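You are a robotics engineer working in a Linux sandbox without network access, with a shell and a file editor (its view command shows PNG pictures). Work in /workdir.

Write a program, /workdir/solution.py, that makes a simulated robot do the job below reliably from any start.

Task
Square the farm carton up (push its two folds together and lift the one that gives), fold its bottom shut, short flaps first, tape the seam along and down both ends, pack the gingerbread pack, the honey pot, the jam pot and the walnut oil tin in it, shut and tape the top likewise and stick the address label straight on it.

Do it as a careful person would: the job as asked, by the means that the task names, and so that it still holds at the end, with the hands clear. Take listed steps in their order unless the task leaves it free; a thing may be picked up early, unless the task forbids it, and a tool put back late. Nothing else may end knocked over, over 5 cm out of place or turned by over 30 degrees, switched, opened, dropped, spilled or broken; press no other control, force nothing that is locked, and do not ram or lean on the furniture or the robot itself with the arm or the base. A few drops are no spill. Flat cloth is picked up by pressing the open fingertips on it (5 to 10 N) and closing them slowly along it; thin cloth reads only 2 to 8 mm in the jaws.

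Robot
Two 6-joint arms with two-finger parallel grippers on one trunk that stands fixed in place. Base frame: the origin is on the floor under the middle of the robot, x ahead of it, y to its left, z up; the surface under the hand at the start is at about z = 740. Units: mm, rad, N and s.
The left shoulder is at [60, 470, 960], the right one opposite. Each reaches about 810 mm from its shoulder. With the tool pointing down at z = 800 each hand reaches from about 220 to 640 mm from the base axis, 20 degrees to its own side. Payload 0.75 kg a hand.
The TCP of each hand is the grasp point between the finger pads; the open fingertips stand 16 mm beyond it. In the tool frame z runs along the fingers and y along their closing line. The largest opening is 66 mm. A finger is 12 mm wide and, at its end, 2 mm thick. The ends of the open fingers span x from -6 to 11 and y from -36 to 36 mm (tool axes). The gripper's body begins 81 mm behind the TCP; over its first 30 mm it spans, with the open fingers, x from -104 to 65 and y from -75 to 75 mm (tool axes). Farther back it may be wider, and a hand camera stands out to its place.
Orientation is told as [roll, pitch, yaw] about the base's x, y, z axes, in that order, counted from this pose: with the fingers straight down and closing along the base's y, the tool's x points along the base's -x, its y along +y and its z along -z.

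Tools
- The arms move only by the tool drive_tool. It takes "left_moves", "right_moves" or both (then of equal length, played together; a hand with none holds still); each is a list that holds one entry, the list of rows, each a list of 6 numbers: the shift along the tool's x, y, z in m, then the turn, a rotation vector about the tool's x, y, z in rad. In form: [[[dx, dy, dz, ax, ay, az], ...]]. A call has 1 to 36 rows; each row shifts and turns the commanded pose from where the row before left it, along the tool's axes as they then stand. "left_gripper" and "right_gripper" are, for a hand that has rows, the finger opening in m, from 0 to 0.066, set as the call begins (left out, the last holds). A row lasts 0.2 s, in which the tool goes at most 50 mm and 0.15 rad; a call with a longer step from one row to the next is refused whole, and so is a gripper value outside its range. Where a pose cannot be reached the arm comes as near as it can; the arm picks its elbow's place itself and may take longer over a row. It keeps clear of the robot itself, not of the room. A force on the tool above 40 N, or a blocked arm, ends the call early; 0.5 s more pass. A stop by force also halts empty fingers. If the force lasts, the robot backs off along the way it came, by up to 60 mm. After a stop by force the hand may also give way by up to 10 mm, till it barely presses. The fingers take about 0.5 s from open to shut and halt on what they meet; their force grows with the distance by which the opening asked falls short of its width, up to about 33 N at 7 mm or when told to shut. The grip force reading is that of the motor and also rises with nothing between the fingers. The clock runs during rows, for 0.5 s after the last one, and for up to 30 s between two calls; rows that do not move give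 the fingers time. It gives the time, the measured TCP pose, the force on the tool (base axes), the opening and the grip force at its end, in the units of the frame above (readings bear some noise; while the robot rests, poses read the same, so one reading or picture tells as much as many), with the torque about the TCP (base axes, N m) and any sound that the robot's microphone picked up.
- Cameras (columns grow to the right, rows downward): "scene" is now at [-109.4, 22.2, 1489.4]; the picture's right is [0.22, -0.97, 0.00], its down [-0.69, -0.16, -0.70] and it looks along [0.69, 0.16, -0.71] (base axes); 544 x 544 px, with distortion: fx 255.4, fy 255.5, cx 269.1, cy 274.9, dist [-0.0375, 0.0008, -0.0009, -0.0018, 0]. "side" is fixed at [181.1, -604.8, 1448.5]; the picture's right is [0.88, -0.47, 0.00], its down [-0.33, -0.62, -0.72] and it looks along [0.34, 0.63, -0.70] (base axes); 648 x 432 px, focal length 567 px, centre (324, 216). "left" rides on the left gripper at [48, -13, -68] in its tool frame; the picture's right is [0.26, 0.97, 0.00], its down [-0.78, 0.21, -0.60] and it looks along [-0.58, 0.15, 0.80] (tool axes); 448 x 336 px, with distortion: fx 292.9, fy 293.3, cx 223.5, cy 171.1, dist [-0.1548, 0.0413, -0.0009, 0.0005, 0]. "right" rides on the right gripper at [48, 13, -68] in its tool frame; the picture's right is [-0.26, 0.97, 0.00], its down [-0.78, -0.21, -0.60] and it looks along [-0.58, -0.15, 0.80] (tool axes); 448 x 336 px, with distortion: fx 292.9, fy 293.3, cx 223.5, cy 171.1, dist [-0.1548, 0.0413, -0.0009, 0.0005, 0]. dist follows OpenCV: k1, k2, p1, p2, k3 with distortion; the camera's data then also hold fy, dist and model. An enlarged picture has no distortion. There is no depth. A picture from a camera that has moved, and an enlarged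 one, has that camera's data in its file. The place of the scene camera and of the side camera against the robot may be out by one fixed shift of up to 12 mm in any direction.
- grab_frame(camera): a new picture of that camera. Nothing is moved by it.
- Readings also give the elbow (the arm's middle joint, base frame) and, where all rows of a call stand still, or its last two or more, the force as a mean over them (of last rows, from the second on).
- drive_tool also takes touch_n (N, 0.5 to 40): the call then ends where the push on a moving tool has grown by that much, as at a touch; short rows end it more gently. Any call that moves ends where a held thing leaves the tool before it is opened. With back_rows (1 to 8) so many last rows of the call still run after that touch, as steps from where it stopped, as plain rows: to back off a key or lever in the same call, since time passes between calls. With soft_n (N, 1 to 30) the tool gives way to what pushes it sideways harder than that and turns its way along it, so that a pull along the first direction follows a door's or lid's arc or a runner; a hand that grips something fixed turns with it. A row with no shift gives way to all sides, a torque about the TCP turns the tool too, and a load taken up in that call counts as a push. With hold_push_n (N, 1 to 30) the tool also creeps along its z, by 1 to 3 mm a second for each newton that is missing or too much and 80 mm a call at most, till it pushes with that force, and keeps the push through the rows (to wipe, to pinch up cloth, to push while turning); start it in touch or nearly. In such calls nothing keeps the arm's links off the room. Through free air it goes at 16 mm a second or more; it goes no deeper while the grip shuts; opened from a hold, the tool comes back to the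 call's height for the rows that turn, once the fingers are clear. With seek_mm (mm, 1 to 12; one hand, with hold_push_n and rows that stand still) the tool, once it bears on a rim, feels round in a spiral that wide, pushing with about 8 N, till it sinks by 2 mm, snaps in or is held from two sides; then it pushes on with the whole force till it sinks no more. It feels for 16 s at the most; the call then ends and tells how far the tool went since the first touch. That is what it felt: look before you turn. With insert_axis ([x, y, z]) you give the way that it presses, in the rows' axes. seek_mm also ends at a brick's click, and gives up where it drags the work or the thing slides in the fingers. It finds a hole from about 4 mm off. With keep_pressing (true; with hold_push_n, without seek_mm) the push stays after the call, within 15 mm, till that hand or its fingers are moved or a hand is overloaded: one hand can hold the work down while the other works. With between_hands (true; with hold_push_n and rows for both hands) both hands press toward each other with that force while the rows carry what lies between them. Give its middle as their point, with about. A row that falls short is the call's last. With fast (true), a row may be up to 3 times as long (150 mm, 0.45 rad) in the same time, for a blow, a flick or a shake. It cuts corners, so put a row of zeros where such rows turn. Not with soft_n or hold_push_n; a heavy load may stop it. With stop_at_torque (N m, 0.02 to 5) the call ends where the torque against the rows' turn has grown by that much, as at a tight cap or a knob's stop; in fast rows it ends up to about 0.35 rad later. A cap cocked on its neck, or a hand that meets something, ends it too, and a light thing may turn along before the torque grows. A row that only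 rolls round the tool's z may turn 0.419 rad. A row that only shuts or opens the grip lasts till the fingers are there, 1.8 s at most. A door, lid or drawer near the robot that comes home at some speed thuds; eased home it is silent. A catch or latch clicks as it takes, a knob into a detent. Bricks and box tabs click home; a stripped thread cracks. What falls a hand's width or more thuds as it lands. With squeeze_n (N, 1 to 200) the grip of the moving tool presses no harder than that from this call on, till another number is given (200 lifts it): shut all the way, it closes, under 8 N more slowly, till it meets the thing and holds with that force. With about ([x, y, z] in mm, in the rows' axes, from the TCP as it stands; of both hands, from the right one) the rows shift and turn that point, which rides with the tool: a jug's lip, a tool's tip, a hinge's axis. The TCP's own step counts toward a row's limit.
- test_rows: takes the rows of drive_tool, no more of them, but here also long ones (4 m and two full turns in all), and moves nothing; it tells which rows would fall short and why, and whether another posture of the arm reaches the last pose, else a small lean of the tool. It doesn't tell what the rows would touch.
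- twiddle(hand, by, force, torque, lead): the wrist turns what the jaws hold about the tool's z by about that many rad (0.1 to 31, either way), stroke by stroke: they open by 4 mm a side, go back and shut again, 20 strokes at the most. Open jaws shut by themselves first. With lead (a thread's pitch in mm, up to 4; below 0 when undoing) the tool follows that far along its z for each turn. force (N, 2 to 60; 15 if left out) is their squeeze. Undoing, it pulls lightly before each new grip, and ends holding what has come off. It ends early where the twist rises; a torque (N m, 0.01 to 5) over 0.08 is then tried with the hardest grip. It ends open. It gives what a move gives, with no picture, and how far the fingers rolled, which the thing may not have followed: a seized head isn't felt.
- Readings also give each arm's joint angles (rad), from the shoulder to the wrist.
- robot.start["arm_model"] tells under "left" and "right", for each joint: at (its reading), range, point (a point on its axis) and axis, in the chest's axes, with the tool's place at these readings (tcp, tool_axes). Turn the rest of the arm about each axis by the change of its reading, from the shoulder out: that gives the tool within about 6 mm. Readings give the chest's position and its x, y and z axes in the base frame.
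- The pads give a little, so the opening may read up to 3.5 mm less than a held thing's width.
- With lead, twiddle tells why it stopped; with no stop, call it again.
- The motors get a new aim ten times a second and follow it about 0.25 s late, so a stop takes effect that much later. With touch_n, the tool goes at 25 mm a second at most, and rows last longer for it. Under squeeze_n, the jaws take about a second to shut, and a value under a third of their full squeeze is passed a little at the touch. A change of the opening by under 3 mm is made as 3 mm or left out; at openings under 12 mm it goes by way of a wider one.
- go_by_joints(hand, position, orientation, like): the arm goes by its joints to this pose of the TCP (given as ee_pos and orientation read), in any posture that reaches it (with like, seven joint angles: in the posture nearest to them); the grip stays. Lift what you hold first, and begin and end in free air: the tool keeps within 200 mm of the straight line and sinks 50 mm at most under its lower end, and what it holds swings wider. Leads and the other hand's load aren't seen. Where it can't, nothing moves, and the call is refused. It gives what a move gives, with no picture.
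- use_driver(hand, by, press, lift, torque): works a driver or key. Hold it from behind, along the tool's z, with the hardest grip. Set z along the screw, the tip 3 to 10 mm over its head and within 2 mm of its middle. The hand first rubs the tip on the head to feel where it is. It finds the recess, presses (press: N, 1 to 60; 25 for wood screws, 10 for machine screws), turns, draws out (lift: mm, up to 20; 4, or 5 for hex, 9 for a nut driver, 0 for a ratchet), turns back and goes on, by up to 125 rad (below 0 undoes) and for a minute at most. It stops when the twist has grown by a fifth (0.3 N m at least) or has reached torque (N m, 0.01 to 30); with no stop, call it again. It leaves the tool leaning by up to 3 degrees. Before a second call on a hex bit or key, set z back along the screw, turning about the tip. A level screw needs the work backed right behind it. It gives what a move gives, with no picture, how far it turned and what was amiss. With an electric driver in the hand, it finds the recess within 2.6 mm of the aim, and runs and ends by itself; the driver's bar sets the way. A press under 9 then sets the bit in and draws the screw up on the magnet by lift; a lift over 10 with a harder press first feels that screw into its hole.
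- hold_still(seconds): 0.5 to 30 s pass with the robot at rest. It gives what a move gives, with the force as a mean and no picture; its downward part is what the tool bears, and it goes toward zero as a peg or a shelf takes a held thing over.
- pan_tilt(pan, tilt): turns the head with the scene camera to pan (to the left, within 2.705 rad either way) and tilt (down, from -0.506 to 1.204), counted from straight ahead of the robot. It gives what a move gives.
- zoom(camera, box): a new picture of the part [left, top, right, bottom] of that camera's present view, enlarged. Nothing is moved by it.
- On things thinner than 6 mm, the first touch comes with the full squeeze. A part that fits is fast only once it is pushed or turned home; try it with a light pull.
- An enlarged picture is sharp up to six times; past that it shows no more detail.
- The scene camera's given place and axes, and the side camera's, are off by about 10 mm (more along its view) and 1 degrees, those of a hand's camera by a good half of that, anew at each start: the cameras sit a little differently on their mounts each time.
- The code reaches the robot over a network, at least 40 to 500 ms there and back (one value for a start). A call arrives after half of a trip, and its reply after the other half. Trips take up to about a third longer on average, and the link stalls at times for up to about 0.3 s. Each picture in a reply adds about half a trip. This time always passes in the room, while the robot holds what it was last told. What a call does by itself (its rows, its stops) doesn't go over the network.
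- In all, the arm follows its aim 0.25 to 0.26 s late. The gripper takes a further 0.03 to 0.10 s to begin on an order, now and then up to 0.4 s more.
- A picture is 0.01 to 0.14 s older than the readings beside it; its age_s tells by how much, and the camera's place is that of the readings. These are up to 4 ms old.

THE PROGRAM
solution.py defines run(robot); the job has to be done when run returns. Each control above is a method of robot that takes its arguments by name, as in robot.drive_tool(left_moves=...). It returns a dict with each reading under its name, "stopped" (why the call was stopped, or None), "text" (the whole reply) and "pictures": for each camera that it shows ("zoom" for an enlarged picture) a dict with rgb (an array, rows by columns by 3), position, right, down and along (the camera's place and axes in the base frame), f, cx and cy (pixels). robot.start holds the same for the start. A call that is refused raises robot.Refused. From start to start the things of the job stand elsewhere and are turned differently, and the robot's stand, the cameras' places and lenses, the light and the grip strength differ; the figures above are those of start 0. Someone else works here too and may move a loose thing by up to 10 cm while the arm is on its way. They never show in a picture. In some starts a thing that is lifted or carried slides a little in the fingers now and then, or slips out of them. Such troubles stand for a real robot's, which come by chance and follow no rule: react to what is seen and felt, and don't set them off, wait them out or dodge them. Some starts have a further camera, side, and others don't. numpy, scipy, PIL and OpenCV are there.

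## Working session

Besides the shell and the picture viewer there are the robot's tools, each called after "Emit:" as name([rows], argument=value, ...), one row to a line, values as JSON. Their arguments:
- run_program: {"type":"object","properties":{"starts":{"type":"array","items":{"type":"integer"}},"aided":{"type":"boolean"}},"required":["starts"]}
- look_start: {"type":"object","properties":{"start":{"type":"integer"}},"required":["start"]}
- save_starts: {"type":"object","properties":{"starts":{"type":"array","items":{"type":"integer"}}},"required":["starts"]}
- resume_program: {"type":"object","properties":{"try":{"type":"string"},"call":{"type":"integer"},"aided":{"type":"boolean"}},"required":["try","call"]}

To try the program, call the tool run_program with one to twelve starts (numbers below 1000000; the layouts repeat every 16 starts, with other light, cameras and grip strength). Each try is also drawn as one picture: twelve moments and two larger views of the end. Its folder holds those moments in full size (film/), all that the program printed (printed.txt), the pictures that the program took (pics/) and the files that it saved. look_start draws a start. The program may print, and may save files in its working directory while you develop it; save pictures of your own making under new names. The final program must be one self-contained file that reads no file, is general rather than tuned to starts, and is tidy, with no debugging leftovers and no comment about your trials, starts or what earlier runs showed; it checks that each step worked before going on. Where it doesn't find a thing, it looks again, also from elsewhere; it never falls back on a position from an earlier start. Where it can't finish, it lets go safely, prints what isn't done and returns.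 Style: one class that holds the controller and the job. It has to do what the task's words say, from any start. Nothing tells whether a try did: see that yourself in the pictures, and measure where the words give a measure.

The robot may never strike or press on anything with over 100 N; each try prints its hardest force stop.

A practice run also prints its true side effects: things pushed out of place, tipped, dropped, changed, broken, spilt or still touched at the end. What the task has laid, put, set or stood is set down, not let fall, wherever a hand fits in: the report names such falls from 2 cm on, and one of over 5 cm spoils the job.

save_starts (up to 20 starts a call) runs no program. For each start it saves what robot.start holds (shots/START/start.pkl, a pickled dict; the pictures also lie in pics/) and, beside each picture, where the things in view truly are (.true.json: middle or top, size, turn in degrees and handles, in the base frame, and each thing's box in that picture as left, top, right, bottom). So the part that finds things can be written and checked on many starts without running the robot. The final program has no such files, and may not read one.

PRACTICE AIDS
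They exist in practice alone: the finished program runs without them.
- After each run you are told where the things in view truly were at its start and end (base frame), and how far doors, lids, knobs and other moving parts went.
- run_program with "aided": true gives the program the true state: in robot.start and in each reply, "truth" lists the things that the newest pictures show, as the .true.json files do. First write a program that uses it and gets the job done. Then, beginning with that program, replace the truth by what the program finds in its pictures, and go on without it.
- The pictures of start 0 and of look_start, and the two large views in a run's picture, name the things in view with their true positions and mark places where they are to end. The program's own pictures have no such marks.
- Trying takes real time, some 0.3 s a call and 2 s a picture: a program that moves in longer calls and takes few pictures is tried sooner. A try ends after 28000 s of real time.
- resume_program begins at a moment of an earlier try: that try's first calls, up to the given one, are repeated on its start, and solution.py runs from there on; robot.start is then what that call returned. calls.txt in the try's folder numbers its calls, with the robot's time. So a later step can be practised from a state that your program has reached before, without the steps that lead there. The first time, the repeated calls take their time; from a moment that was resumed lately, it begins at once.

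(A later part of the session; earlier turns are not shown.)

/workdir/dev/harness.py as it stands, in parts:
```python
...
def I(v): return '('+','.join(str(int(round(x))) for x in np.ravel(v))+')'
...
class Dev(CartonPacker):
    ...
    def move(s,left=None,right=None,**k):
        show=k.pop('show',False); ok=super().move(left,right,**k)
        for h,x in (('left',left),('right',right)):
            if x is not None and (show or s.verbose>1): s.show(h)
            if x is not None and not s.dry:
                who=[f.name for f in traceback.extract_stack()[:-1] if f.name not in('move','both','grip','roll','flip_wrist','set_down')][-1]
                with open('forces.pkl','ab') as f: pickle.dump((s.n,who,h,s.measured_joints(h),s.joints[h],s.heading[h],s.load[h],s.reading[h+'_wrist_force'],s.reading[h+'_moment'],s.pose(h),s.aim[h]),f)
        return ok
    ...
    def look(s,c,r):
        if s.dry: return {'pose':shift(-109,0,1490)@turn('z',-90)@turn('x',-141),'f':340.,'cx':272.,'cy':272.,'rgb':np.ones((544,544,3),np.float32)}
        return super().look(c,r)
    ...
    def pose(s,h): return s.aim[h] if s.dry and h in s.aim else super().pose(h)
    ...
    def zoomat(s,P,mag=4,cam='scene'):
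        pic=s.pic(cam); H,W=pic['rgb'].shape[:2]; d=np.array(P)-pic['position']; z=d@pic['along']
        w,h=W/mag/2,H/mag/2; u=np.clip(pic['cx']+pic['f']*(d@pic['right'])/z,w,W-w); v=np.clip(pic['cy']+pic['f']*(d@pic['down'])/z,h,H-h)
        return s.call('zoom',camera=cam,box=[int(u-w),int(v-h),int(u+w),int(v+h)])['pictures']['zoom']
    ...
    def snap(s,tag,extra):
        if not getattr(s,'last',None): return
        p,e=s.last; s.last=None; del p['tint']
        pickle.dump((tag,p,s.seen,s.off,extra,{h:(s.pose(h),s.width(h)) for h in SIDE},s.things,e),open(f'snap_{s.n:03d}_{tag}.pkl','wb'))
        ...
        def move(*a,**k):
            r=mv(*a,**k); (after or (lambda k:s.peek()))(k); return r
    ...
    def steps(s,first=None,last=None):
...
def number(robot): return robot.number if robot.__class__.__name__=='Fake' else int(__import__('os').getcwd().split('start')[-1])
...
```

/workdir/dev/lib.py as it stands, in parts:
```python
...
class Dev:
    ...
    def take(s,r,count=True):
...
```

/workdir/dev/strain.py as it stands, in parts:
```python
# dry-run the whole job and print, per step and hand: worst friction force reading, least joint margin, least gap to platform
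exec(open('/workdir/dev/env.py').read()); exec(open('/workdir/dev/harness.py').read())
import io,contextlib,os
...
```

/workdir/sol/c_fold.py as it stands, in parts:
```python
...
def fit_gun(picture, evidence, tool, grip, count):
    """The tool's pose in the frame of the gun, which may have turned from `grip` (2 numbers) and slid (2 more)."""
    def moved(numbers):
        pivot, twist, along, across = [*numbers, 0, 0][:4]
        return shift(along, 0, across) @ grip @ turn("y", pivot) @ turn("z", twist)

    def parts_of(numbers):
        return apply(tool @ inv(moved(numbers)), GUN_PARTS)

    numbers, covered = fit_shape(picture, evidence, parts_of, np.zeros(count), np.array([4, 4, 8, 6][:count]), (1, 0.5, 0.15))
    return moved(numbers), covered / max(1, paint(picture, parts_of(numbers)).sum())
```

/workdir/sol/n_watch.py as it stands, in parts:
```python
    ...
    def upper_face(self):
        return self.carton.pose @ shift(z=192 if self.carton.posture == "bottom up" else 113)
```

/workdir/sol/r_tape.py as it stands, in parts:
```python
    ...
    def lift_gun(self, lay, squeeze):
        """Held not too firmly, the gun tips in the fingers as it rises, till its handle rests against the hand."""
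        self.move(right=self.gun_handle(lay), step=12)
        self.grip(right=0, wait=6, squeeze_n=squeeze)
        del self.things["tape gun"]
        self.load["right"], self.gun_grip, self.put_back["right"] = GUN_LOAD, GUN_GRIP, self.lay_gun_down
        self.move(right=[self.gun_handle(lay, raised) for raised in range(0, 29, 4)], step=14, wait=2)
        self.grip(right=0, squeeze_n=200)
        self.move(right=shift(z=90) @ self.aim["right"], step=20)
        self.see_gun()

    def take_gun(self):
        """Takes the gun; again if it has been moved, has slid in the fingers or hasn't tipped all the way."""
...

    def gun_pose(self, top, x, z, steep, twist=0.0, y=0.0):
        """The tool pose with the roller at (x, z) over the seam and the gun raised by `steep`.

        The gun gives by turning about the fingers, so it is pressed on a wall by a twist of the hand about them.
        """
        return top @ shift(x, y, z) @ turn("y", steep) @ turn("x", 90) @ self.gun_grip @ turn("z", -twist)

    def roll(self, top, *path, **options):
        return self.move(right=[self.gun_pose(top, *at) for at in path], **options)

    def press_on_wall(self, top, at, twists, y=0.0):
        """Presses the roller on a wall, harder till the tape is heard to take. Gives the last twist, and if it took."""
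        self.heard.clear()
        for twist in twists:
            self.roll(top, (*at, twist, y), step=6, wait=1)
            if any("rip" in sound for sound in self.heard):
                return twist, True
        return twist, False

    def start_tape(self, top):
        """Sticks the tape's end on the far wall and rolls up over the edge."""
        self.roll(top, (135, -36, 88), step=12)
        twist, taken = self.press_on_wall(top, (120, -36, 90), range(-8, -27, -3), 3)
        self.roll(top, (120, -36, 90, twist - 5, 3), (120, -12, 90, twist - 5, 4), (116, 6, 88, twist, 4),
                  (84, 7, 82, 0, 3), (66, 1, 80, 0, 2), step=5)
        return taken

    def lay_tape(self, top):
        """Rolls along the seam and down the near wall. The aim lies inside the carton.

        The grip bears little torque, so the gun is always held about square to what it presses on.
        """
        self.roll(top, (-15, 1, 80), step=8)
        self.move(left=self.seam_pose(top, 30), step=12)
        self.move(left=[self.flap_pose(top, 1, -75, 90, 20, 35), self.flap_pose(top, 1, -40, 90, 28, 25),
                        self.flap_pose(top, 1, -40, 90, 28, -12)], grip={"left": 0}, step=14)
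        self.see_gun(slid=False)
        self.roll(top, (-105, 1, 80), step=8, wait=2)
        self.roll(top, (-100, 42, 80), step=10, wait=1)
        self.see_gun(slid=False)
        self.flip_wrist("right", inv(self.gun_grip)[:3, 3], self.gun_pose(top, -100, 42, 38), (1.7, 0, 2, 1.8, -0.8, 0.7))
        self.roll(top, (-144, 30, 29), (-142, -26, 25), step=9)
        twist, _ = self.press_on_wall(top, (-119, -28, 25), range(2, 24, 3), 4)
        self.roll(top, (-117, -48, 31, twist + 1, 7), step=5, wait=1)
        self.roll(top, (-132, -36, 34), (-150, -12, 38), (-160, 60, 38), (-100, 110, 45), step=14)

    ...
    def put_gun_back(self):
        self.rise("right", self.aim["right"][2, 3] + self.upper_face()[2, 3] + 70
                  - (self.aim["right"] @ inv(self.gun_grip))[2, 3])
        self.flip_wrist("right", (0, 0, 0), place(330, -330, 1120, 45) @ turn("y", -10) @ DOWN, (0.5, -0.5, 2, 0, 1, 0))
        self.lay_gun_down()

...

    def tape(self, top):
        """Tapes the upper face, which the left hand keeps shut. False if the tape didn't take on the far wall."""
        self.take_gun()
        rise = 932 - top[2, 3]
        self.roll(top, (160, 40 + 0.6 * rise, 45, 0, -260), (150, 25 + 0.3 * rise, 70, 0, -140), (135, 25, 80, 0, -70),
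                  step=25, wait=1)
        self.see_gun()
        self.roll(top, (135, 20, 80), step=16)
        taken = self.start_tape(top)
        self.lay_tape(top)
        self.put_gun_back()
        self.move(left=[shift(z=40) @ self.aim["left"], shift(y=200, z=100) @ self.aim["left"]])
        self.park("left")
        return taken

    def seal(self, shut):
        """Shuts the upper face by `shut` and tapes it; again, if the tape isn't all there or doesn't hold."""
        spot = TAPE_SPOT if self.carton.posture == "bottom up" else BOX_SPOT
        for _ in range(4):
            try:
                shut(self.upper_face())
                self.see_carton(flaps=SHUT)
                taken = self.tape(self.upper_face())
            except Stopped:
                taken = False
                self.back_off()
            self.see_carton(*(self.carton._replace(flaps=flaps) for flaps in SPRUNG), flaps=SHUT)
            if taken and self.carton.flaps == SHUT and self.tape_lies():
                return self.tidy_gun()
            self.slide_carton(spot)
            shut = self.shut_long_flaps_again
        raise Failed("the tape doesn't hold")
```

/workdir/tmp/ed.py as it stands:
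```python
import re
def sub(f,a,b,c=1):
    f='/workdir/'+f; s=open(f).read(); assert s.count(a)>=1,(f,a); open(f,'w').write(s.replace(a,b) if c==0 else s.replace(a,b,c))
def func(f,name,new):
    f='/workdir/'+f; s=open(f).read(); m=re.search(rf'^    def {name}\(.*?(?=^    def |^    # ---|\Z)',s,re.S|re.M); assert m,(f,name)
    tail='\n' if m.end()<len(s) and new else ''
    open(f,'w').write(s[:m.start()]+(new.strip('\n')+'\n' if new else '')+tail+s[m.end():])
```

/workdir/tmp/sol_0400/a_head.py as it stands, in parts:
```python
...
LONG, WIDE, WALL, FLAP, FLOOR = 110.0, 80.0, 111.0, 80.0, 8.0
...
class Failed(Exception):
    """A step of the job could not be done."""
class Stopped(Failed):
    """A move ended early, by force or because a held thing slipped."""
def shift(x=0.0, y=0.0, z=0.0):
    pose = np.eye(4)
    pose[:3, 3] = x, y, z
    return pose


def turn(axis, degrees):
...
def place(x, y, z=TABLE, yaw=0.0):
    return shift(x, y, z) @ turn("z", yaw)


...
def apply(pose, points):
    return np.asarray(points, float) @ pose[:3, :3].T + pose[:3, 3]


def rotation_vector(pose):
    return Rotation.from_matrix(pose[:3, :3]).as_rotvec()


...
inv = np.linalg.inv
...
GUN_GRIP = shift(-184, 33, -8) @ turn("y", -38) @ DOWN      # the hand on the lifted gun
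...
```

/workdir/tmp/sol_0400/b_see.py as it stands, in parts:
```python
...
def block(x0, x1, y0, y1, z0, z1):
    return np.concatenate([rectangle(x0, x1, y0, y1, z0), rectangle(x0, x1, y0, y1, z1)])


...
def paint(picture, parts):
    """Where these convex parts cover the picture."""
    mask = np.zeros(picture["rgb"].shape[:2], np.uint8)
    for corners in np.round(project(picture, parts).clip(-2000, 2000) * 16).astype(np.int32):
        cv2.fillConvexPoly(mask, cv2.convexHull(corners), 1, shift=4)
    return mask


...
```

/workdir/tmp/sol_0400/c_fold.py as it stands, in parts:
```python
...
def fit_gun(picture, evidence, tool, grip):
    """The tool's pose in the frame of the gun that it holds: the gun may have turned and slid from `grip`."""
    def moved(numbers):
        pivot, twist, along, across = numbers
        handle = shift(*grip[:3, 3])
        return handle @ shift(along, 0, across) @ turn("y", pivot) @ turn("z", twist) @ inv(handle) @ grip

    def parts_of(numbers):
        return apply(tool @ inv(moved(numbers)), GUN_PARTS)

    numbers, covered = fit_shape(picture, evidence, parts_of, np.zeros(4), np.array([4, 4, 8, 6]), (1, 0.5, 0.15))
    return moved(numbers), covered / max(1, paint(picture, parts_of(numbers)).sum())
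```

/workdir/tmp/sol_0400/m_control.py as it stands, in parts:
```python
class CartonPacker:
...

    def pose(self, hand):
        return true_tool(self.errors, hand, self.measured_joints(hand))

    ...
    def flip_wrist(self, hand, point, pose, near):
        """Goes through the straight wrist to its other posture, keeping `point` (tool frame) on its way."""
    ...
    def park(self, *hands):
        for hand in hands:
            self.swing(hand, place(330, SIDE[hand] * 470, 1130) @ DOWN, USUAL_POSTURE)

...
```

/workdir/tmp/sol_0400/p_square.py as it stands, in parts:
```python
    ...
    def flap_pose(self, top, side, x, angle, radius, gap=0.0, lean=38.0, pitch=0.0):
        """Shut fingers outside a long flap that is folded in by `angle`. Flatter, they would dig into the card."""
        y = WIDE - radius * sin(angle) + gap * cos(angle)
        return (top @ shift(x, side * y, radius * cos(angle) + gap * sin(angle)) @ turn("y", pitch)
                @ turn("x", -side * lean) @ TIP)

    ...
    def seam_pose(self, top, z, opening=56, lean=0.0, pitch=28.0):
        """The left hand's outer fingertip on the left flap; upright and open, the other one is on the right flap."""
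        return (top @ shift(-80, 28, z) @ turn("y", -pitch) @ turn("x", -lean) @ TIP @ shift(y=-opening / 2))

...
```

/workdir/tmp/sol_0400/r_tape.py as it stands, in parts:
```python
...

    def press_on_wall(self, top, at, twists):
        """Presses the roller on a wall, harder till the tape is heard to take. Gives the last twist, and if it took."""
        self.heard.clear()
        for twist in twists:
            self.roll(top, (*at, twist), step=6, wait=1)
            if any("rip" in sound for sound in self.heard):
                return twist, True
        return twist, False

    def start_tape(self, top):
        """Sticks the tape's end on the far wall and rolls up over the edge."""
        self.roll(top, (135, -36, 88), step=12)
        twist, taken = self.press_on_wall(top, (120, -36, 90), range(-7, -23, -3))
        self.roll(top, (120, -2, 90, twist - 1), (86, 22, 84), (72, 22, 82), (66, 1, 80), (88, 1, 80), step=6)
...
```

View /workdir/tmp/m.png

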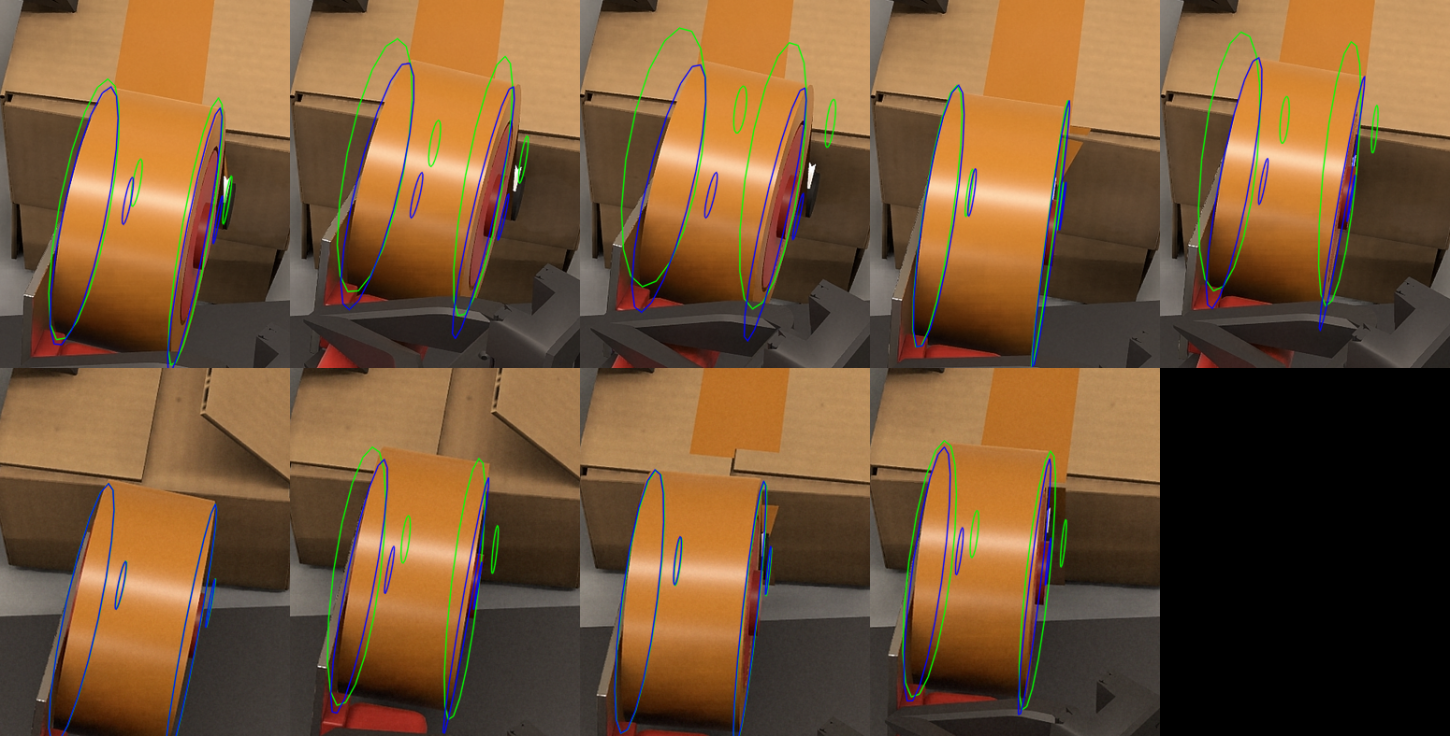

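```bash
cd /workdir; python3 - <<'E'
exec(open('tmp/ed.py').read())
sub('sol/c_fold.py','[:count]), (1, 0.5, 0.15))','[:count]), (1.5, 0.5, 0.15))')
func('sol/n_watch.py','see_gun','''
    def see_gun(self, slid=False):
        """Finds how the gun lies in the hand: it turns in the fingers whenever it is pressed or swung round."""
        picture = self.look(apply(self.pose("right") @ inv(self.gun_grip), (-140, 20, 0)), 200)
        seam = paint(picture, apply(self.upper_face(), [block(-LONG, LONG, -28, 28, 0, 0)]))
        evidence = self.evidence(picture, "red", "tape") * (seam == 0)
        self.gun_grip, match = fit_gun(picture, evidence, self.pose("right"), self.gun_grip, 4 if slid else 2)
        if match < 0.15:
            raise Stopped("the tape gun isn't seen in the hand")
        return match
''')
sub('sol/r_tape.py','''step=20)
        self.see_gun()''','''step=20)
        self.see_gun(slid=True)''')
func('sol/r_tape.py','gun_pose','''
    def gun_pose(self, top, x, z, steep, y=0.0, yaw=0.0):
        """The tool pose with the roller at (x, z) over the seam and the gun raised by `steep`."""
        return top @ place(x, y, z, yaw) @ turn("y", steep) @ turn("x", 90) @ self.gun_grip
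''')
func('sol/r_tape.py','press_on_wall','''
    def press_on_wall(self, top, at, twists):
        """The gun gives by turning about the fingers, so the hand twists about them till the tape is heard to take."""
        for twist in twists:
            self.heard.clear()
            self.move(right=self.gun_pose(top, *at) @ turn("z", twist), step=6, wait=1)
            if self.has_heard("rip"):
                return True
        return False

    def has_heard(self, sound):
        return any(sound in line for line in self.heard)
''')
func('sol/r_tape.py','start_tape','''
    def start_tape(self, top):
        """Sticks the tape's end on the far wall, dabs it down at the edge and rolls over half the seam."""
        for _ in range(4):
            self.roll(top, (135, 30, 80, -70), step=20, wait=1)
            self.see_gun(slid=True)
            self.roll(top, (137, 20, 80), (137, -36, 88), step=14)
            taken = self.press_on_wall(top, (120, -36, 90, 2), range(8, 24, 3))
            self.roll(top, (130, -36, 88), (130, 26, 84), (102, 30, 80), step=10, wait=1)
            if taken:
                self.see_gun()
                self.roll(top, (106, 22, 80), (106, 1, 80), (106, 22, 80), (95, 22, 80), (95, 1, 80), step=6, wait=1)
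                self.roll(top, (-15, 1, 80), step=8)
                if not self.has_heard("snap"):
                    return
                self.roll(top, (-10, 40, 80), step=12)
        raise Stopped("the tape doesn't take at the far end")
''')
func('sol/r_tape.py','lay_tape','''
    def end_tape(self, top):
        """Rolls on over the near edge, brings the gun down flat and presses the tape on the near wall."""
        self.move(left=self.seam_pose(top, 30), step=12)
        self.move(left=[self.flap_pose(top, 1, -75, 90, 20, 35), self.flap_pose(top, 1, -40, 90, 28, 25),
                        self.flap_pose(top, 1, -40, 90, 28, -12)], grip={"left": 0}, step=14)
        self.roll(top, (-112, 1, 80), step=8, wait=1)
        self.roll(top, (-112, 20, 80), (-102, 40, 80), step=10)
        self.flip_wrist("right", inv(self.gun_grip)[:3, 3], self.gun_pose(top, -102, 42, 38), (1.7, 0, 2, 1.8, -0.8, 0.7))
        unbroken = not self.has_heard("snap")
        for _ in range(3):
            self.roll(top, (-138, 22, 30, 0, 10), step=10, wait=1)
            self.see_gun()
            self.roll(top, (-142, 10, 30, 0, 10), (-142, -34, 30, 2, 10), step=9)
            taken = self.press_on_wall(top, (-123, -34, 30, 3, 10), range(-2, -18, -3))
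            self.roll(top, (-138, -28, 32, 0, 10), step=8)
            if taken:
                break
        unbroken &= not self.has_heard("snap")
        self.roll(top, (-146, 0, 38), (-160, 60, 38), (-100, 110, 45), step=14)
        return taken and unbroken
''')
func('sol/r_tape.py','tape','''
    def tape(self, top):
        """Tapes the upper face, which the left hand keeps shut. Tells whether the tape was laid in one piece."""
        self.take_gun()
        rise = 932 - top[2, 3]
        self.roll(top, (160, 40 + 0.6 * rise, 45, -260), (150, 25 + 0.3 * rise, 70, -140), step=25)
        self.start_tape(top)
        whole = self.end_tape(top)
        self.put_gun_back()
        self.move(left=[shift(z=40) @ self.aim["left"], shift(y=200, z=100) @ self.aim["left"]])
        self.park("left")
        return whole
''')
sub('sol/r_tape.py','taken = self.tape(','whole = self.tape(');sub('sol/r_tape.py','taken = False','whole = False');sub('sol/r_tape.py','if taken and self.carton','if whole and self.carton')
func('dev/harness.py','start_tape','''
    def has_heard(s,x): return x=='rip' if s.dry else super().has_heard(x)
''')
func('dev/harness.py','see_gun','''
    def see_gun(s,slid=False):
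        if s.dry: return
        g=s.gun_grip; m=0
        try: m=super().see_gun(slid)
        finally:
            s.snap('gun',(g,s.gun_grip)); print(' g',I(s.gun_grip[::2,3]) if slid else '',I(np.degrees(rotation_vector(inv(GUN_GRIP)@s.gun_grip))[1:]),'' if m>0.35 else '%.2f'%m,end='',sep='')
''')
E
grep -n "gun_pose\|\.roll(" sol/*.py | grep -v "^sol/r_tape"; dev/b 6 <<'E'
@safely
def run(robot):
    n=number(robot)
    src,mark={38:('122_start38','folded'),32:('122_start32','packed'),40:('122_start40','folded'),6:('122_start38','folded')}[n]
    d=Dev(robot,src,mark); d.verbose=0
    pw=d.press_on_wall
    def p(top,at,tw):
        n=d.n; ok=pw(top,at,tw)
        if not d.dry:
            g=d.gun_grip; print('\npress',at[0],ok,d.n-n,'M',d.reading['right_moment'][1],end='')
            if at[0]<0: d.see_gun(); print(I((inv(top)@d.pose('right')@inv(d.gun_grip))[:3,3]),end=''); d.gun_grip=g
        return ok
    d.press_on_wall=p
    lies=d.tape_lies
    def once():
        ok=lies(); print('lies',ok); 
        if d.dry: return ok
        d.zoomat(apply(d.upper_face(),(0,0,0)),4.5); raise Failed('end')
    d.tape_lies=once
    d.steps(mark,{'folded':'taped','packed':'taped2'}[mark])
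E
python3 dev/strain.py 6 | grep -i tape
```

```text
sol/b_see.py:36:    return np.stack([lower, np.roll(lower, -1, 0), np.roll(upper, -1, 0), upper], 1)
dry ok
folded   tape               r F 26 j3=1.73 m0.82(j3) gap 214 | l F 25 j3=1.62 m0.85(j2) gap 165 |
folded   start_tape         r F 37 j3=1.20 m0.70(j6) gap 273 |
folded   end_tape           l F 33 j3=1.23 m0.66(j2) gap 125 | r F 26 j3=1.65 m0.23(j6) gap 133 |
taped    tip_over           l F 33 j3=1.27 m0.38(j2) gap 111 | r F 29 j3=1.42 m0.44(j4) gap  54 |
taped    stand_up           l F 38 j3=1.08 m0.50(j5) gap  23 | r F 41 j3=1.01 m0.47(j5) gap  23 |
packed   tape               r F 26 j3=1.74 m0.80(j3) gap 213 | l F 22 j3=1.95 m0.87(j2) gap 112 |
packed   start_tape         r F 41 j3=1.13 m0.62(j2) gap 207 |
packed   end_tape           l F 25 j3=1.68 m0.75(j2) gap  59 | r F 27 j3=1.67 m0.25(j6) gap  54 |
taped2   take_label         l F 23 j3=2.56 m0.50(j3) gap  24 |
taped2   lay_label          l F 22 j3=2.06 m0.83(j2) gap  23 | r F 31 j3=1.30 m0.47(j6) gap 147 |
taped2   press_label        r F 40 j3=1.06 m0.33(j6) gap 100 |
```

```bash
cd /workdir; python3 - <<'E'
exec(open('tmp/ed.py').read())
sub('sol/r_tape.py','''        for twist in twists:
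            self.heard.clear()
            self.move(right=self.gun_pose(top, *at) @ turn("z", twist), step=6, wait=1)
            if self.has_heard("rip"):''','''        before = len(self.heard)
        for twist in twists:
            self.move(right=self.gun_pose(top, *at) @ turn("z", twist), step=6, wait=1)
            if self.has_heard("rip", before):''')
func('sol/r_tape.py','has_heard','')
sub('sol/m_control.py','''    def pose(self, hand):''','''    def has_heard(self, sound, since=0):
        return any(sound in line for line in self.heard[since:])

    def pose(self, hand):''')
sub('sol/r_tape.py','''range(8, 24, 3))
''','''range(8, 24, 3))
            self.heard.clear()
''')
sub('sol/r_tape.py','''        unbroken = not self.has_heard("snap")
''','')
sub('sol/r_tape.py','''        unbroken &= not self.has_heard("snap")
''','''        whole = taken and not self.has_heard("snap")
''')
sub('sol/r_tape.py','return taken and unbroken','return whole')
sub('dev/harness.py',"def has_heard(s,x): return x=='rip' if s.dry else super().has_heard(x)","def has_heard(s,x,*a): return x=='rip' if s.dry else super().has_heard(x,*a)")
E
dev/b 6 -r
```

```text
dry ok
```

Emit:
resume_program(try="122_start38", call=420, aided=true)

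```text
start 38: the program ran to its end; ended at 1174 s after 238 calls; force stops 0; side effects: fp carton back bottom is still touched; fp gun is still touched; picture: runs/131_start38/film.png
truly, at the start (base frame, mm): farm carton middle [339.0, 80.0, 742.0], turned -99.0 degrees; gingerbread pack middle [251.0, 327.0, 761.0], turned -13.0 degrees; farm carton inside top [290.0, 88.0, 823.0], turned -99.0 degrees; honey pot middle [218.0, -236.0, 769.0], turned 55.0 degrees; jam pot middle [384.0, -225.0, 769.0], turned -70.0 degrees; walnut oil tin middle [313.0, 449.0, 774.0], turned -149.0 degrees; address label middle [383.0, 306.0, 815.0], turned -75.0 degrees; farm carton back wall middle [314.0, -78.0, 751.0], turned to 178.0 degrees (shut 90.0, open 0.0); farm carton back top flap middle [409.0, -93.0, 751.0], turned to 0.0 degrees (shut 90.0, open 0.0); farm carton back bottom flap middle [219.0, -62.0, 751.0], turned to 0.0 degrees (shut 90.0, open 0.0); farm carton front top flap middle [434.0, 65.0, 742.0], turned to 0.0 degrees (shut 90.0, open 0.0); farm carton left wall middle [344.0, 110.0, 748.0], turned to 2.0 degrees (shut 90.0, open 0.0); farm carton left top flap middle [435.0, 95.0, 748.0], turned to 0.0 degrees (shut 90.0, open 0.0); farm carton front bottom flap middle [244.0, 95.0, 742.0], turned to 0.0 degrees (shut 90.0, open 0.0); farm carton left bottom flap middle [252.0, 125.0, 748.0], turned to 0.0 degrees (shut 90.0, open 0.0); label feeder middle [415.0, 315.0, 777.0], turned -75.0 degrees
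truly, at the end (base frame, mm): farm carton middle [314.0, -137.0, 876.0], turned -15.0 degrees; gingerbread pack middle [251.0, 327.0, 761.0], turned -13.0 degrees; farm carton inside top [335.0, -58.0, 926.0], turned -15.0 degrees; honey pot middle [291.0, -507.0, 769.0], turned 55.0 degrees; jam pot middle [544.0, -281.0, 769.0], turned -70.0 degrees; walnut oil tin middle [313.0, 449.0, 774.0], turned -149.0 degrees; address label middle [369.0, 338.0, 815.0], turned -93.0 degrees; farm carton back bottom flap middle [352.0, -20.0, 932.0], turned to 90.2 degrees (shut 90.0, open 0.0); farm carton left bottom flap middle [269.0, -42.0, 928.0], turned to 90.0 degrees (shut 90.0, open 0.0); farm carton back wall middle [363.0, 19.0, 876.0], turned to 92.4 degrees (shut 90.0, open 0.0); red tape gun middle [347.0, -62.0, 1094.0], turned -22.0 degrees; farm carton front bottom flap middle [325.0, -98.0, 932.0], turned to 89.9 degrees (shut 90.0, open 0.0); farm carton left wall middle [231.0, -30.0, 876.0], turned to 87.6 degrees (shut 90.0, open 0.0); farm carton right bottom flap middle [408.0, -76.0, 928.0], turned to 90.0 degrees (shut 90.0, open 0.0); farm carton back top flap middle [363.0, 20.0, 780.0], turned to -1.8 degrees (shut 90.0, open 0.0); farm carton right wall middle [447.0, -88.0, 876.0], turned to 87.6 degrees (shut 90.0, open 0.0)
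truly, parts that move: farm carton back wall turns from 90 (shut) to 0 (open) degrees: 178 at the start, 91.5 to 178 on the way, 92.4 at the end; farm carton back top flap turns from 90 (shut) to 0 (open) degrees: 0 at the start, -3.5 to 2 on the way, -1.8 at the end; farm carton back bottom flap turns from 90 (shut) to 0 (open) degrees: 0 at the start, 0 to 90.3 on the way, 90.2 at the end; farm carton front top flap turns from 90 (shut) to 0 (open) degrees: 0 at the start, -3 to 2.8 on the way, 0.5 at the end; farm carton left wall turns from 90 (shut) to 0 (open) degrees: 2 at the start, 2 to 88.5 on the way, 87.6 at the end; farm carton left top flap turns from 90 (shut) to 0 (open) degrees: 0 at the start, -0.9 to 0 on the way, -0.6 at the end; farm carton front bottom flap turns from 90 (shut) to 0 (open) degrees: 0 at the start, 0 to 90.3 on the way, 89.9 at the end; farm carton left bottom flap turns from 90 (shut) to 0 (open) degrees: 0 at the start, 0 to 90 on the way, 90 at the end
 g(-182,-14)(3,-1) g(-188,-10)(4,1)
press 120 True 1 M -0.59 g(0,6) g(9,-3)
press -123 False 6 M 1.37 g(7,-17)(-131,7,-37) g(8,-18)
press -123 False 6 M 1.56 g(7,-23)(-125,11,-20) g(7,-19)
press -123 False 6 M 1.49 g(6,-23)(-122,9,-19)  jump 503 tape gun (405,-383,10) (424,-385,5)
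 g(-182,-14)(3,0) g(-190,-9)(4,-1)
press 120 True 2 M -0.78 g(1,10) g(-192,-11)(3,5)
press 120 True 1 M -0.76 g(-1,10) g(-194,-11)(2,6)
press 120 True 1 M -0.79 g(-1,10) g(-196,-12)(1,7)
press 120 True 1 M -0.65 g(-2,10)  back_off 576
  jump 587 tape gun (405,-383,10) (425,-373,13)
 g(-182,-13)(3,-1) g(-189,-10)(4,1)
press 120 True 2 M -0.93 g(0,10) g(-190,-10)(3,5)
press 120 True 1 M -0.61 g(-3,20) g(-190,-9)(-1,22)
press 120 True 1 M -0.02 g(3,-5) g(-203,-11)(3,5)
press 120 True 1 M -0.76 g(-2,6)FAILED Failed taped 451:r 454:r 455:rrr 458:rrr 494:snap 544:r 547:snapr 548:rr 550:snap 553:r 556:snaprr 557:rr 559:snap 562:r 565:snaprr 566:rr 568:snap 571:r 574:snaprr 575:rr 578:snap 623:r 626:snapr 627:rr 629:snap 632:r 635:snaprr 636:rr 638:snap 640:r 641:r 642:r 644:snapr 645:r 646:r 647:snap 650:r 653:r 654:rr the right hand can't reach [ 267.  -21. 1138.] ['<lambda>', 'seal', 'tape', 'end_tape', 'roll', 'move', 'move', 'plan_rows']
#656 l p(324,13,948) e(0,-3,15) r(-2,0,0) F(1,-2,17) w0.0
#656 r p(330,-41,1151) e(-2,-3,13) r(2,-1,0) F(4,4,1) w21.8
     bb=90 bt=-2 bw=92 fb=90 lb=90 lw=88 rb=90 rw=88 ('(314,-137,876)', -15.0, 90)
```

Emit:
resume_program(try="122_start32", call=529, aided=true)

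```text
start 32: the program ran to its end; ended at 1405 s after 152 calls; force stops 0; side effects: none; picture: runs/132_start32/film.png
truly, at the start (base frame, mm): gingerbread pack middle [371.0, 338.0, 761.0], turned 119.0 degrees; farm carton inside top [365.0, -22.0, 823.0], turned -11.0 degrees; honey pot middle [317.0, -243.0, 769.0], turned 121.0 degrees; jam pot middle [632.0, -264.0, 769.0], turned -9.0 degrees; walnut oil tin middle [270.0, 254.0, 774.0], turned -99.0 degrees; address label middle [544.0, 269.0, 815.0], turned -104.0 degrees; farm carton left bottom flap middle [327.0, -58.0, 748.0], turned to 0.0 degrees (shut 90.0, open 0.0); farm carton front bottom flap middle [356.0, -68.0, 742.0], turned to 0.0 degrees (shut 90.0, open 0.0); farm carton left wall middle [346.0, 32.0, 748.0], turned to 2.0 degrees (shut 90.0, open 0.0); farm carton back bottom flap middle [513.0, -100.0, 751.0], turned to 0.0 degrees (shut 90.0, open 0.0); farm carton left top flap middle [364.0, 123.0, 748.0], turned to 0.0 degrees (shut 90.0, open 0.0); farm carton back wall middle [532.0, -5.0, 751.0], turned to 178.0 degrees (shut 90.0, open 0.0); farm carton front top flap middle [394.0, 121.0, 742.0], turned to 0.0 degrees (shut 90.0, open 0.0); farm carton back top flap middle [551.0, 89.0, 751.0], turned to 0.0 degrees (shut 90.0, open 0.0); label feeder middle [576.0, 261.0, 777.0], turned -104.0 degrees; red tape gun middle [453.0, -437.0, 769.0], turned 4.0 degrees
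truly, at the end (base frame, mm): farm carton middle [340.0, -89.0, 797.0], turned 171.0 degrees; gingerbread pack middle [411.0, -15.0, 768.0], turned 82.0 degrees; honey pot middle [355.0, 19.0, 772.0], turned 144.0 degrees; jam pot middle [346.0, -37.0, 772.0], turned -5.0 degrees; walnut oil tin middle [280.0, 6.0, 782.0], turned -10.0 degrees; address label middle [544.0, 269.0, 815.0], turned -104.0 degrees; red tape gun middle [467.0, -439.0, 769.0], turned -1.0 degrees
truly, parts that move: farm carton left bottom flap turns from 90 (shut) to 0 (open) degrees: 0 at the start, 0 to 89.7 on the way, 89.7 at the end; farm carton front bottom flap turns from 90 (shut) to 0 (open) degrees: 0 at the start, 0 to 90 on the way, 90 at the end; farm carton left wall turns from 90 (shut) to 0 (open) degrees: 2 at the start, 2 to 88 on the way, 88 at the end; farm carton back bottom flap turns from 90 (shut) to 0 (open) degrees: 0 at the start, 0 to 90 on the way, 90 at the end; farm carton left top flap turns from 90 (shut) to 0 (open) degrees: 0 at the start, 0 to 112 on the way, 90 at the end; farm carton back wall turns from 90 (shut) to 0 (open) degrees: 178 at the start, 92 to 178 on the way, 92 at the end; farm carton front top flap turns from 90 (shut) to 0 (open) degrees: 0 at the start, -50.7 to 90.3 on the way, 89.9 at the end; farm carton back top flap turns from 90 (shut) to 0 (open) degrees: 0 at the start, -48.8 to 90.3 on the way, 90.3 at the end
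 g(-178,-13)(2,-2) g(-188,-9)(4,1)
press 120 True 1 M -0.51 g(1,6) g(-189,-10)(4,4)
press 120 True 1 M -0.72 g(2,7) g(-191,-11)(6,5)
press 120 True 1 M -0.79 g(2,9) g(-192,-12)(4,6)
press 120 True 1 M -1.01 g(1,9)  back_off 600
  jump 610 tape gun (454,-432,4) (476,-424,9)
 g(-182,-12)(2,-2) g(-193,-9)(4,-1)
press 120 True 2 M -0.74 g(0,4) g(4,-1)
press -123 True 3 M 0.75 g(3,-10)(-131,4,-40)lies True
FAILED Failed taped2 568:r 571:snaprr 572:rr 574:snap 577:r 580:snaprr 581:rr 583:snap 586:r 589:snapr 590:rr 592:snap 595:r 598:snapr 599:rrr 601:snap 646:r 649:rr 650:rr 653:rr 661:r 664:snap end ['<lambda>', 'seal', 'once']
#679 l p(330,471,1130) e(0,1,0) r(0,0,0) F(2,-1,-4) w0.0
#679 r p(329,-471,1132) e(-1,-1,2) r(0,0,0) F(2,1,-2) w49.9
      ('(340,-89,797)', 171.0, 90)
```

```bash
cd /workdir; python3 - <<'E'
exec(open('tmp/ed.py').read())
sub('sol/c_fold.py','''from `grip` (2 numbers) and slid (2 more)."""''','''and slid from `grip`."""''')
sub('sol/c_fold.py','[*numbers, 0, 0][:4]','[*numbers, 0, 0, 0][:4]')
func('sol/n_watch.py','see_gun','''
    def see_gun(self, count=4):
        """Finds how the gun lies in the hand: its pivot between the pads, its twist, and how far it has slid."""
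        picture = self.look(apply(self.pose("right") @ inv(self.gun_grip), (-140, 20, 0)), 200)
        seam = paint(picture, apply(self.upper_face(), [block(-LONG, LONG, -28, 28, 0, 0)]))
        evidence = self.evidence(picture, "red", "tape") * (seam == 0)
        self.gun_grip, match = fit_gun(picture, evidence, self.pose("right"), self.gun_grip, count)
        if match < 0.15:
            raise Stopped("the tape gun isn't seen in the hand")
''')
sub('sol/r_tape.py','see_gun(slid=True)','see_gun()',0)
func('sol/r_tape.py','gun_pose','''
    def gun_pose(self, top, x, z, steep, twist=0.0, y=0.0):
        """The tool pose with the roller at (x, z) over the seam and the gun raised by `steep`.

        The gun gives by turning about the fingers, so it is pressed on a wall by a twist of the hand about them.
        """
        return top @ shift(x, y, z) @ turn("y", steep) @ turn("x", 90) @ self.gun_grip @ turn("z", twist)
''')
func('sol/r_tape.py','press_on_wall','''
    def press_on_wall(self, top, at, twists):
        """Presses the roller on a wall, harder till the tape is heard to take. Gives that twist, or None."""
        before = len(self.heard)
        for twist in twists:
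            self.roll(top, (*at, twist, 2), step=6, wait=1)
            if self.has_heard("rip", before):
                return twist
        return None
''')
func('sol/r_tape.py','start_tape','''
    def start_tape(self, top):
        """Sticks the tape's end on the far wall and rolls up it and over half the seam. The aim lies in the carton."""
        for _ in range(4):
            self.roll(top, (135, 30, 80, 0, -70), step=20, wait=1)
            self.see_gun()
            self.roll(top, (137, 20, 80), (137, -37, 88), step=14)
            twist = self.press_on_wall(top, (120, -37, 90), range(8, 24, 3))
            self.heard.clear()
            if twist:
                self.roll(top, (120, -37, 90, twist + 4, 2), (120, -16, 90, twist + 4, 2), step=5, wait=2)
            self.roll(top, (128, -16, 88), (128, 26, 84), (96, 30, 84), step=10, wait=1)
            if twist:
                self.see_gun(1)
                self.roll(top, (92, 22, 84), (92, 1, 84), step=6, wait=1)
                self.roll(top, (-15, 1, 84), step=8)
                if not self.has_heard("snap"):
                    return
                self.roll(top, (-10, 40, 84), step=12)
        raise Stopped("the tape doesn't take at the far end")
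''')
func('sol/r_tape.py','end_tape','''
    def end_tape(self, top):
        """Rolls on to the near edge, brings the gun down flat and rolls down the wall. True if the tape is whole."""
        self.move(left=self.seam_pose(top, 30), step=12)
        self.move(left=[self.flap_pose(top, 1, -75, 90, 20, 35), self.flap_pose(top, 1, -40, 90, 28, 25),
                        self.flap_pose(top, 1, -40, 90, 28, -12)], grip={"left": 0}, step=14)
        self.roll(top, (-116, 1, 84), step=8, wait=1)
        self.roll(top, (-116, 20, 84), (-102, 40, 84), step=10)
        self.flip_wrist("right", inv(self.gun_grip)[:3, 3], self.gun_pose(top, -102, 42, 38), (1.7, 0, 2, 1.8, -0.8, 0.7))
        for _ in range(3):
            self.roll(top, (-138, 22, 28), step=10, wait=1)
            self.see_gun(2)
            self.roll(top, (-140, 10, 26), (-140, -24, 26), step=9)
            twist = self.press_on_wall(top, (-119, -24, 26), range(-2, -18, -3))
            if twist:
                self.roll(top, (-117, -46, 31, twist - 2, 4), step=5, wait=1)
            self.roll(top, (-136, -28, 32), step=8)
            if twist:
                break
        whole = twist and not self.has_heard("snap")
        self.roll(top, (-146, 0, 38), (-160, 60, 38), (-100, 110, 45), step=14)
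        return whole
''')
sub('sol/r_tape.py','(160, 40 + 0.6 * rise, 45, -260), (150, 25 + 0.3 * rise, 70, -140)','(160, 40 + 0.6 * rise, 45, 0, -260), (150, 25 + 0.3 * rise, 70, 0, -140)')
func('dev/harness.py','see_gun','''
    def see_gun(s,count=4):
        if s.dry: return
        g=s.gun_grip
        try: super().see_gun(count)
        finally:
            s.snap('gun',(g,s.gun_grip)); print(' g',I(s.gun_grip[::2,3]) if count>2 else '',I(np.degrees(rotation_vector(inv(GUN_GRIP)@s.gun_grip))[1:]),end='',sep='')
''')
sub('tmp/exp.py','d.see_gun(); print','d.see_gun(2); print')
E
dev/b 6 -r
```

```text
dry ok
```

Emit:
resume_program(try="122_start38", call=420, aided=true)

```text
start 38: the program ran to its end; ended at 826 s after 67 calls; force stops 0; side effects: none; picture: runs/133_start38/film.png
truly, at the start (base frame, mm): farm carton middle [339.0, 80.0, 742.0], turned -99.0 degrees; gingerbread pack middle [251.0, 327.0, 761.0], turned -13.0 degrees; farm carton inside top [290.0, 88.0, 823.0], turned -99.0 degrees; honey pot middle [218.0, -236.0, 769.0], turned 55.0 degrees; jam pot middle [384.0, -225.0, 769.0], turned -70.0 degrees; walnut oil tin middle [313.0, 449.0, 774.0], turned -149.0 degrees; address label middle [383.0, 306.0, 815.0], turned -75.0 degrees; farm carton back wall middle [314.0, -78.0, 751.0], turned to 178.0 degrees (shut 90.0, open 0.0); farm carton back top flap middle [409.0, -93.0, 751.0], turned to 0.0 degrees (shut 90.0, open 0.0); farm carton back bottom flap middle [219.0, -62.0, 751.0], turned to 0.0 degrees (shut 90.0, open 0.0); farm carton front top flap middle [434.0, 65.0, 742.0], turned to 0.0 degrees (shut 90.0, open 0.0); farm carton left wall middle [344.0, 110.0, 748.0], turned to 2.0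 degrees (shut 90.0, open 0.0); farm carton left top flap middle [435.0, 95.0, 748.0], turned to 0.0 degrees (shut 90.0, open 0.0); farm carton front bottom flap middle [244.0, 95.0, 742.0], turned to 0.0 degrees (shut 90.0, open 0.0); farm carton left bottom flap middle [252.0, 125.0, 748.0], turned to 0.0 degrees (shut 90.0, open 0.0); label feeder middle [415.0, 315.0, 777.0], turned -75.0 degrees
truly, at the end (base frame, mm): farm carton middle [326.0, -147.0, 876.0], turned -12.0 degrees; gingerbread pack middle [251.0, 327.0, 761.0], turned -13.0 degrees; farm carton inside top [343.0, -66.0, 926.0], turned -12.0 degrees; honey pot middle [291.0, -507.0, 769.0], turned 55.0 degrees; jam pot middle [544.0, -281.0, 769.0], turned -70.0 degrees; walnut oil tin middle [313.0, 449.0, 774.0], turned -149.0 degrees; address label middle [369.0, 338.0, 815.0], turned -93.0 degrees; label feeder middle [402.0, 336.0, 777.0], turned -93.0 degrees; red tape gun middle [409.0, -370.0, 769.0], turned 5.0 degrees; farm carton front bottom flap middle [335.0, -107.0, 932.0], turned to 90.1 degrees (shut 90.0, open 0.0)
truly, parts that move: farm carton back wall turns from 90 (shut) to 0 (open) degrees: 178 at the start, 91.5 to 178 on the way, 92.4 at the end; farm carton back top flap turns from 90 (shut) to 0 (open) degrees: 0 at the start, -4.2 to 0.1 on the way, -0.2 at the end; farm carton back bottom flap turns from 90 (shut) to 0 (open) degrees: 0 at the start, 0 to 90.3 on the way, 90.3 at the end; farm carton front top flap turns from 90 (shut) to 0 (open) degrees: 0 at the start, 0 to 2.9 on the way, 2.8 at the end; farm carton left wall turns from 90 (shut) to 0 (open) degrees: 2 at the start, 2 to 88.5 on the way, 87.6 at the end; farm carton left top flap turns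 from 90 (shut) to 0 (open) degrees: 0 at the start, -0.9 to 0 on the way, -0.8 at the end; farm carton front bottom flap turns from 90 (shut) to 0 (open) degrees: 0 at the start, 0 to 90.3 on the way, 90.1 at the end; farm carton left bottom flap turns from 90 (shut) to 0 (open) degrees: 0 at the start, 0 to 90 on the way, 90 at the end
 g(-182,-14)(3,-1) g(-189,-10)(4,1)
press 120 11 2 M -0.71 g(-2,1) g(0,3)
press -119 -2 1 M 0.75 g(5,-2)(-135,-10,-33)  jump 479 tape gun (405,-383,10) (418,-370,5)
lies True
FAILED Failed taped 452:r 456:r 457:rr 460:rr 466:r 468:r 470:snap end ['<lambda>', 'seal', 'once']
#485 l p(330,471,1130) e(0,1,0) r(0,0,0) F(0,0,-6) w0.0
#485 r p(330,-470,1132) e(0,0,2) r(0,0,0) F(3,1,-4) w49.8
     fb=90 ('(326,-147,876)', -12.0, 90)
```

Emit:
resume_program(try="122_start32", call=529, aided=true)

```text
start 32: the program ran to its end; ended at 1262 s after 96 calls; force stops 0; side effects: none; picture: runs/134_start32/film.png
truly, at the start (base frame, mm): gingerbread pack middle [371.0, 338.0, 761.0], turned 119.0 degrees; farm carton inside top [365.0, -22.0, 823.0], turned -11.0 degrees; honey pot middle [317.0, -243.0, 769.0], turned 121.0 degrees; jam pot middle [632.0, -264.0, 769.0], turned -9.0 degrees; walnut oil tin middle [270.0, 254.0, 774.0], turned -99.0 degrees; address label middle [544.0, 269.0, 815.0], turned -104.0 degrees; farm carton left bottom flap middle [327.0, -58.0, 748.0], turned to 0.0 degrees (shut 90.0, open 0.0); farm carton front bottom flap middle [356.0, -68.0, 742.0], turned to 0.0 degrees (shut 90.0, open 0.0); farm carton left wall middle [346.0, 32.0, 748.0], turned to 2.0 degrees (shut 90.0, open 0.0); farm carton back bottom flap middle [513.0, -100.0, 751.0], turned to 0.0 degrees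 (shut 90.0, open 0.0); farm carton left top flap middle [364.0, 123.0, 748.0], turned to 0.0 degrees (shut 90.0, open 0.0); farm carton back wall middle [532.0, -5.0, 751.0], turned to 178.0 degrees (shut 90.0, open 0.0); farm carton front top flap middle [394.0, 121.0, 742.0], turned to 0.0 degrees (shut 90.0, open 0.0); farm carton back top flap middle [551.0, 89.0, 751.0], turned to 0.0 degrees (shut 90.0, open 0.0); label feeder middle [576.0, 261.0, 777.0], turned -104.0 degrees; red tape gun middle [453.0, -437.0, 769.0], turned 4.0 degrees
truly, at the end (base frame, mm): farm carton middle [341.0, -90.0, 797.0], turned 171.0 degrees; gingerbread pack middle [412.0, -16.0, 768.0], turned 83.0 degrees; honey pot middle [356.0, 18.0, 772.0], turned 143.0 degrees; jam pot middle [347.0, -38.0, 772.0], turned -4.0 degrees; walnut oil tin middle [281.0, 4.0, 782.0], turned -9.0 degrees; address label middle [544.0, 269.0, 815.0], turned -104.0 degrees; farm carton back top flap middle [354.0, 32.0, 853.0], turned to 90.3 degrees (shut 90.0, open 0.0); farm carton right top flap middle [280.0, 3.0, 849.0], turned to 90.0 degrees (shut 90.0, open 0.0); farm carton back wall middle [360.0, 72.0, 797.0], turned to 92.1 degrees (shut 90.0, open 0.0); farm carton front top flap middle [347.0, -50.0, 853.0], turned to 90.0 degrees (shut 90.0, open 0.0); farm carton left top flap middle [421.0, -21.0, 849.0], turned to 90.0 degrees (shut 90.0, open 0.0); farm carton right wall middle [240.0, 8.0, 797.0], turned to 87.9 degrees (shut 90.0, open 0.0); farm carton left wall middle [461.0, -26.0, 797.0], turned to 87.9 degrees (shut 90.0, open 0.0); farm carton right bottom flap middle [280.0, 3.0, 745.0], turned to 89.7 degrees (shut 90.0, open 0.0); red tape gun middle [544.0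, -444.0, 789.0], turned 6.0 degrees; farm carton left bottom flap middle [421.0, -21.0, 745.0], turned to 89.7 degrees (shut 90.0, open 0.0)
truly, parts that move: farm carton left bottom flap turns from 90 (shut) to 0 (open) degrees: 0 at the start, 0 to 89.7 on the way, 89.7 at the end; farm carton front bottom flap turns from 90 (shut) to 0 (open) degrees: 0 at the start, 0 to 90 on the way, 90 at the end; farm carton left wall turns from 90 (shut) to 0 (open) degrees: 2 at the start, 2 to 87.9 on the way, 87.9 at the end; farm carton back bottom flap turns from 90 (shut) to 0 (open) degrees: 0 at the start, 0 to 90 on the way, 90 at the end; farm carton left top flap turns from 90 (shut) to 0 (open) degrees: 0 at the start, 0 to 111.9 on the way, 90 at the end; farm carton back wall turns from 90 (shut) to 0 (open) degrees: 178 at the start, 92.1 to 178 on the way, 92.1 at the end; farm carton front top flap turns from 90 (shut) to 0 (open) degrees: 0 at the start, -50.7 to 90.3 on the way, 90 at the end; farm carton back top flap turns from 90 (shut) to 0 (open) degrees: 0 at the start, -48.8 to 90.3 on the way, 90.3 at the end
 g(-179,-12)(2,-2) g(-188,-9)(3,1)
press 120 8 1 M -0.57 g(2,1) g(-191,-11)(4,4)
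press 120 8 1 M -1.03 g(2,4) g(3,7)
press -119 None 6 M 0.9 g(9,-9)(-127,-17,-27) g(9,-2)
press -119 -2 1 M 0.67 g(10,-5)(-129,2,-31)FAILED KeyError taped2 568:r 572:snapr 573:rr 575:snap 578:r 579:r 582:r 583:rr 586:rr 603:r 605:r 607:snap 'left' ['<lambda>', 'seal', 'tape', 'put_gun_back', 'lay_gun_down', 'find', 'find', 'sightings', 'views', 'look_from_hand']
#623 l p(321,151,1113) e(1,1,3) r(0,0,0) F(-1,0,-5) w65.8
#623 r p(329,-471,1134) e(-1,-1,4) r(0,0,0) F(2,0,-1) w50.6
     bt=90 bw=92 ft=90 lb=90 lt=90 lw=88 rb=90 rt=90 rw=88 ('(341,-90,797)', 171.0, 90)
```

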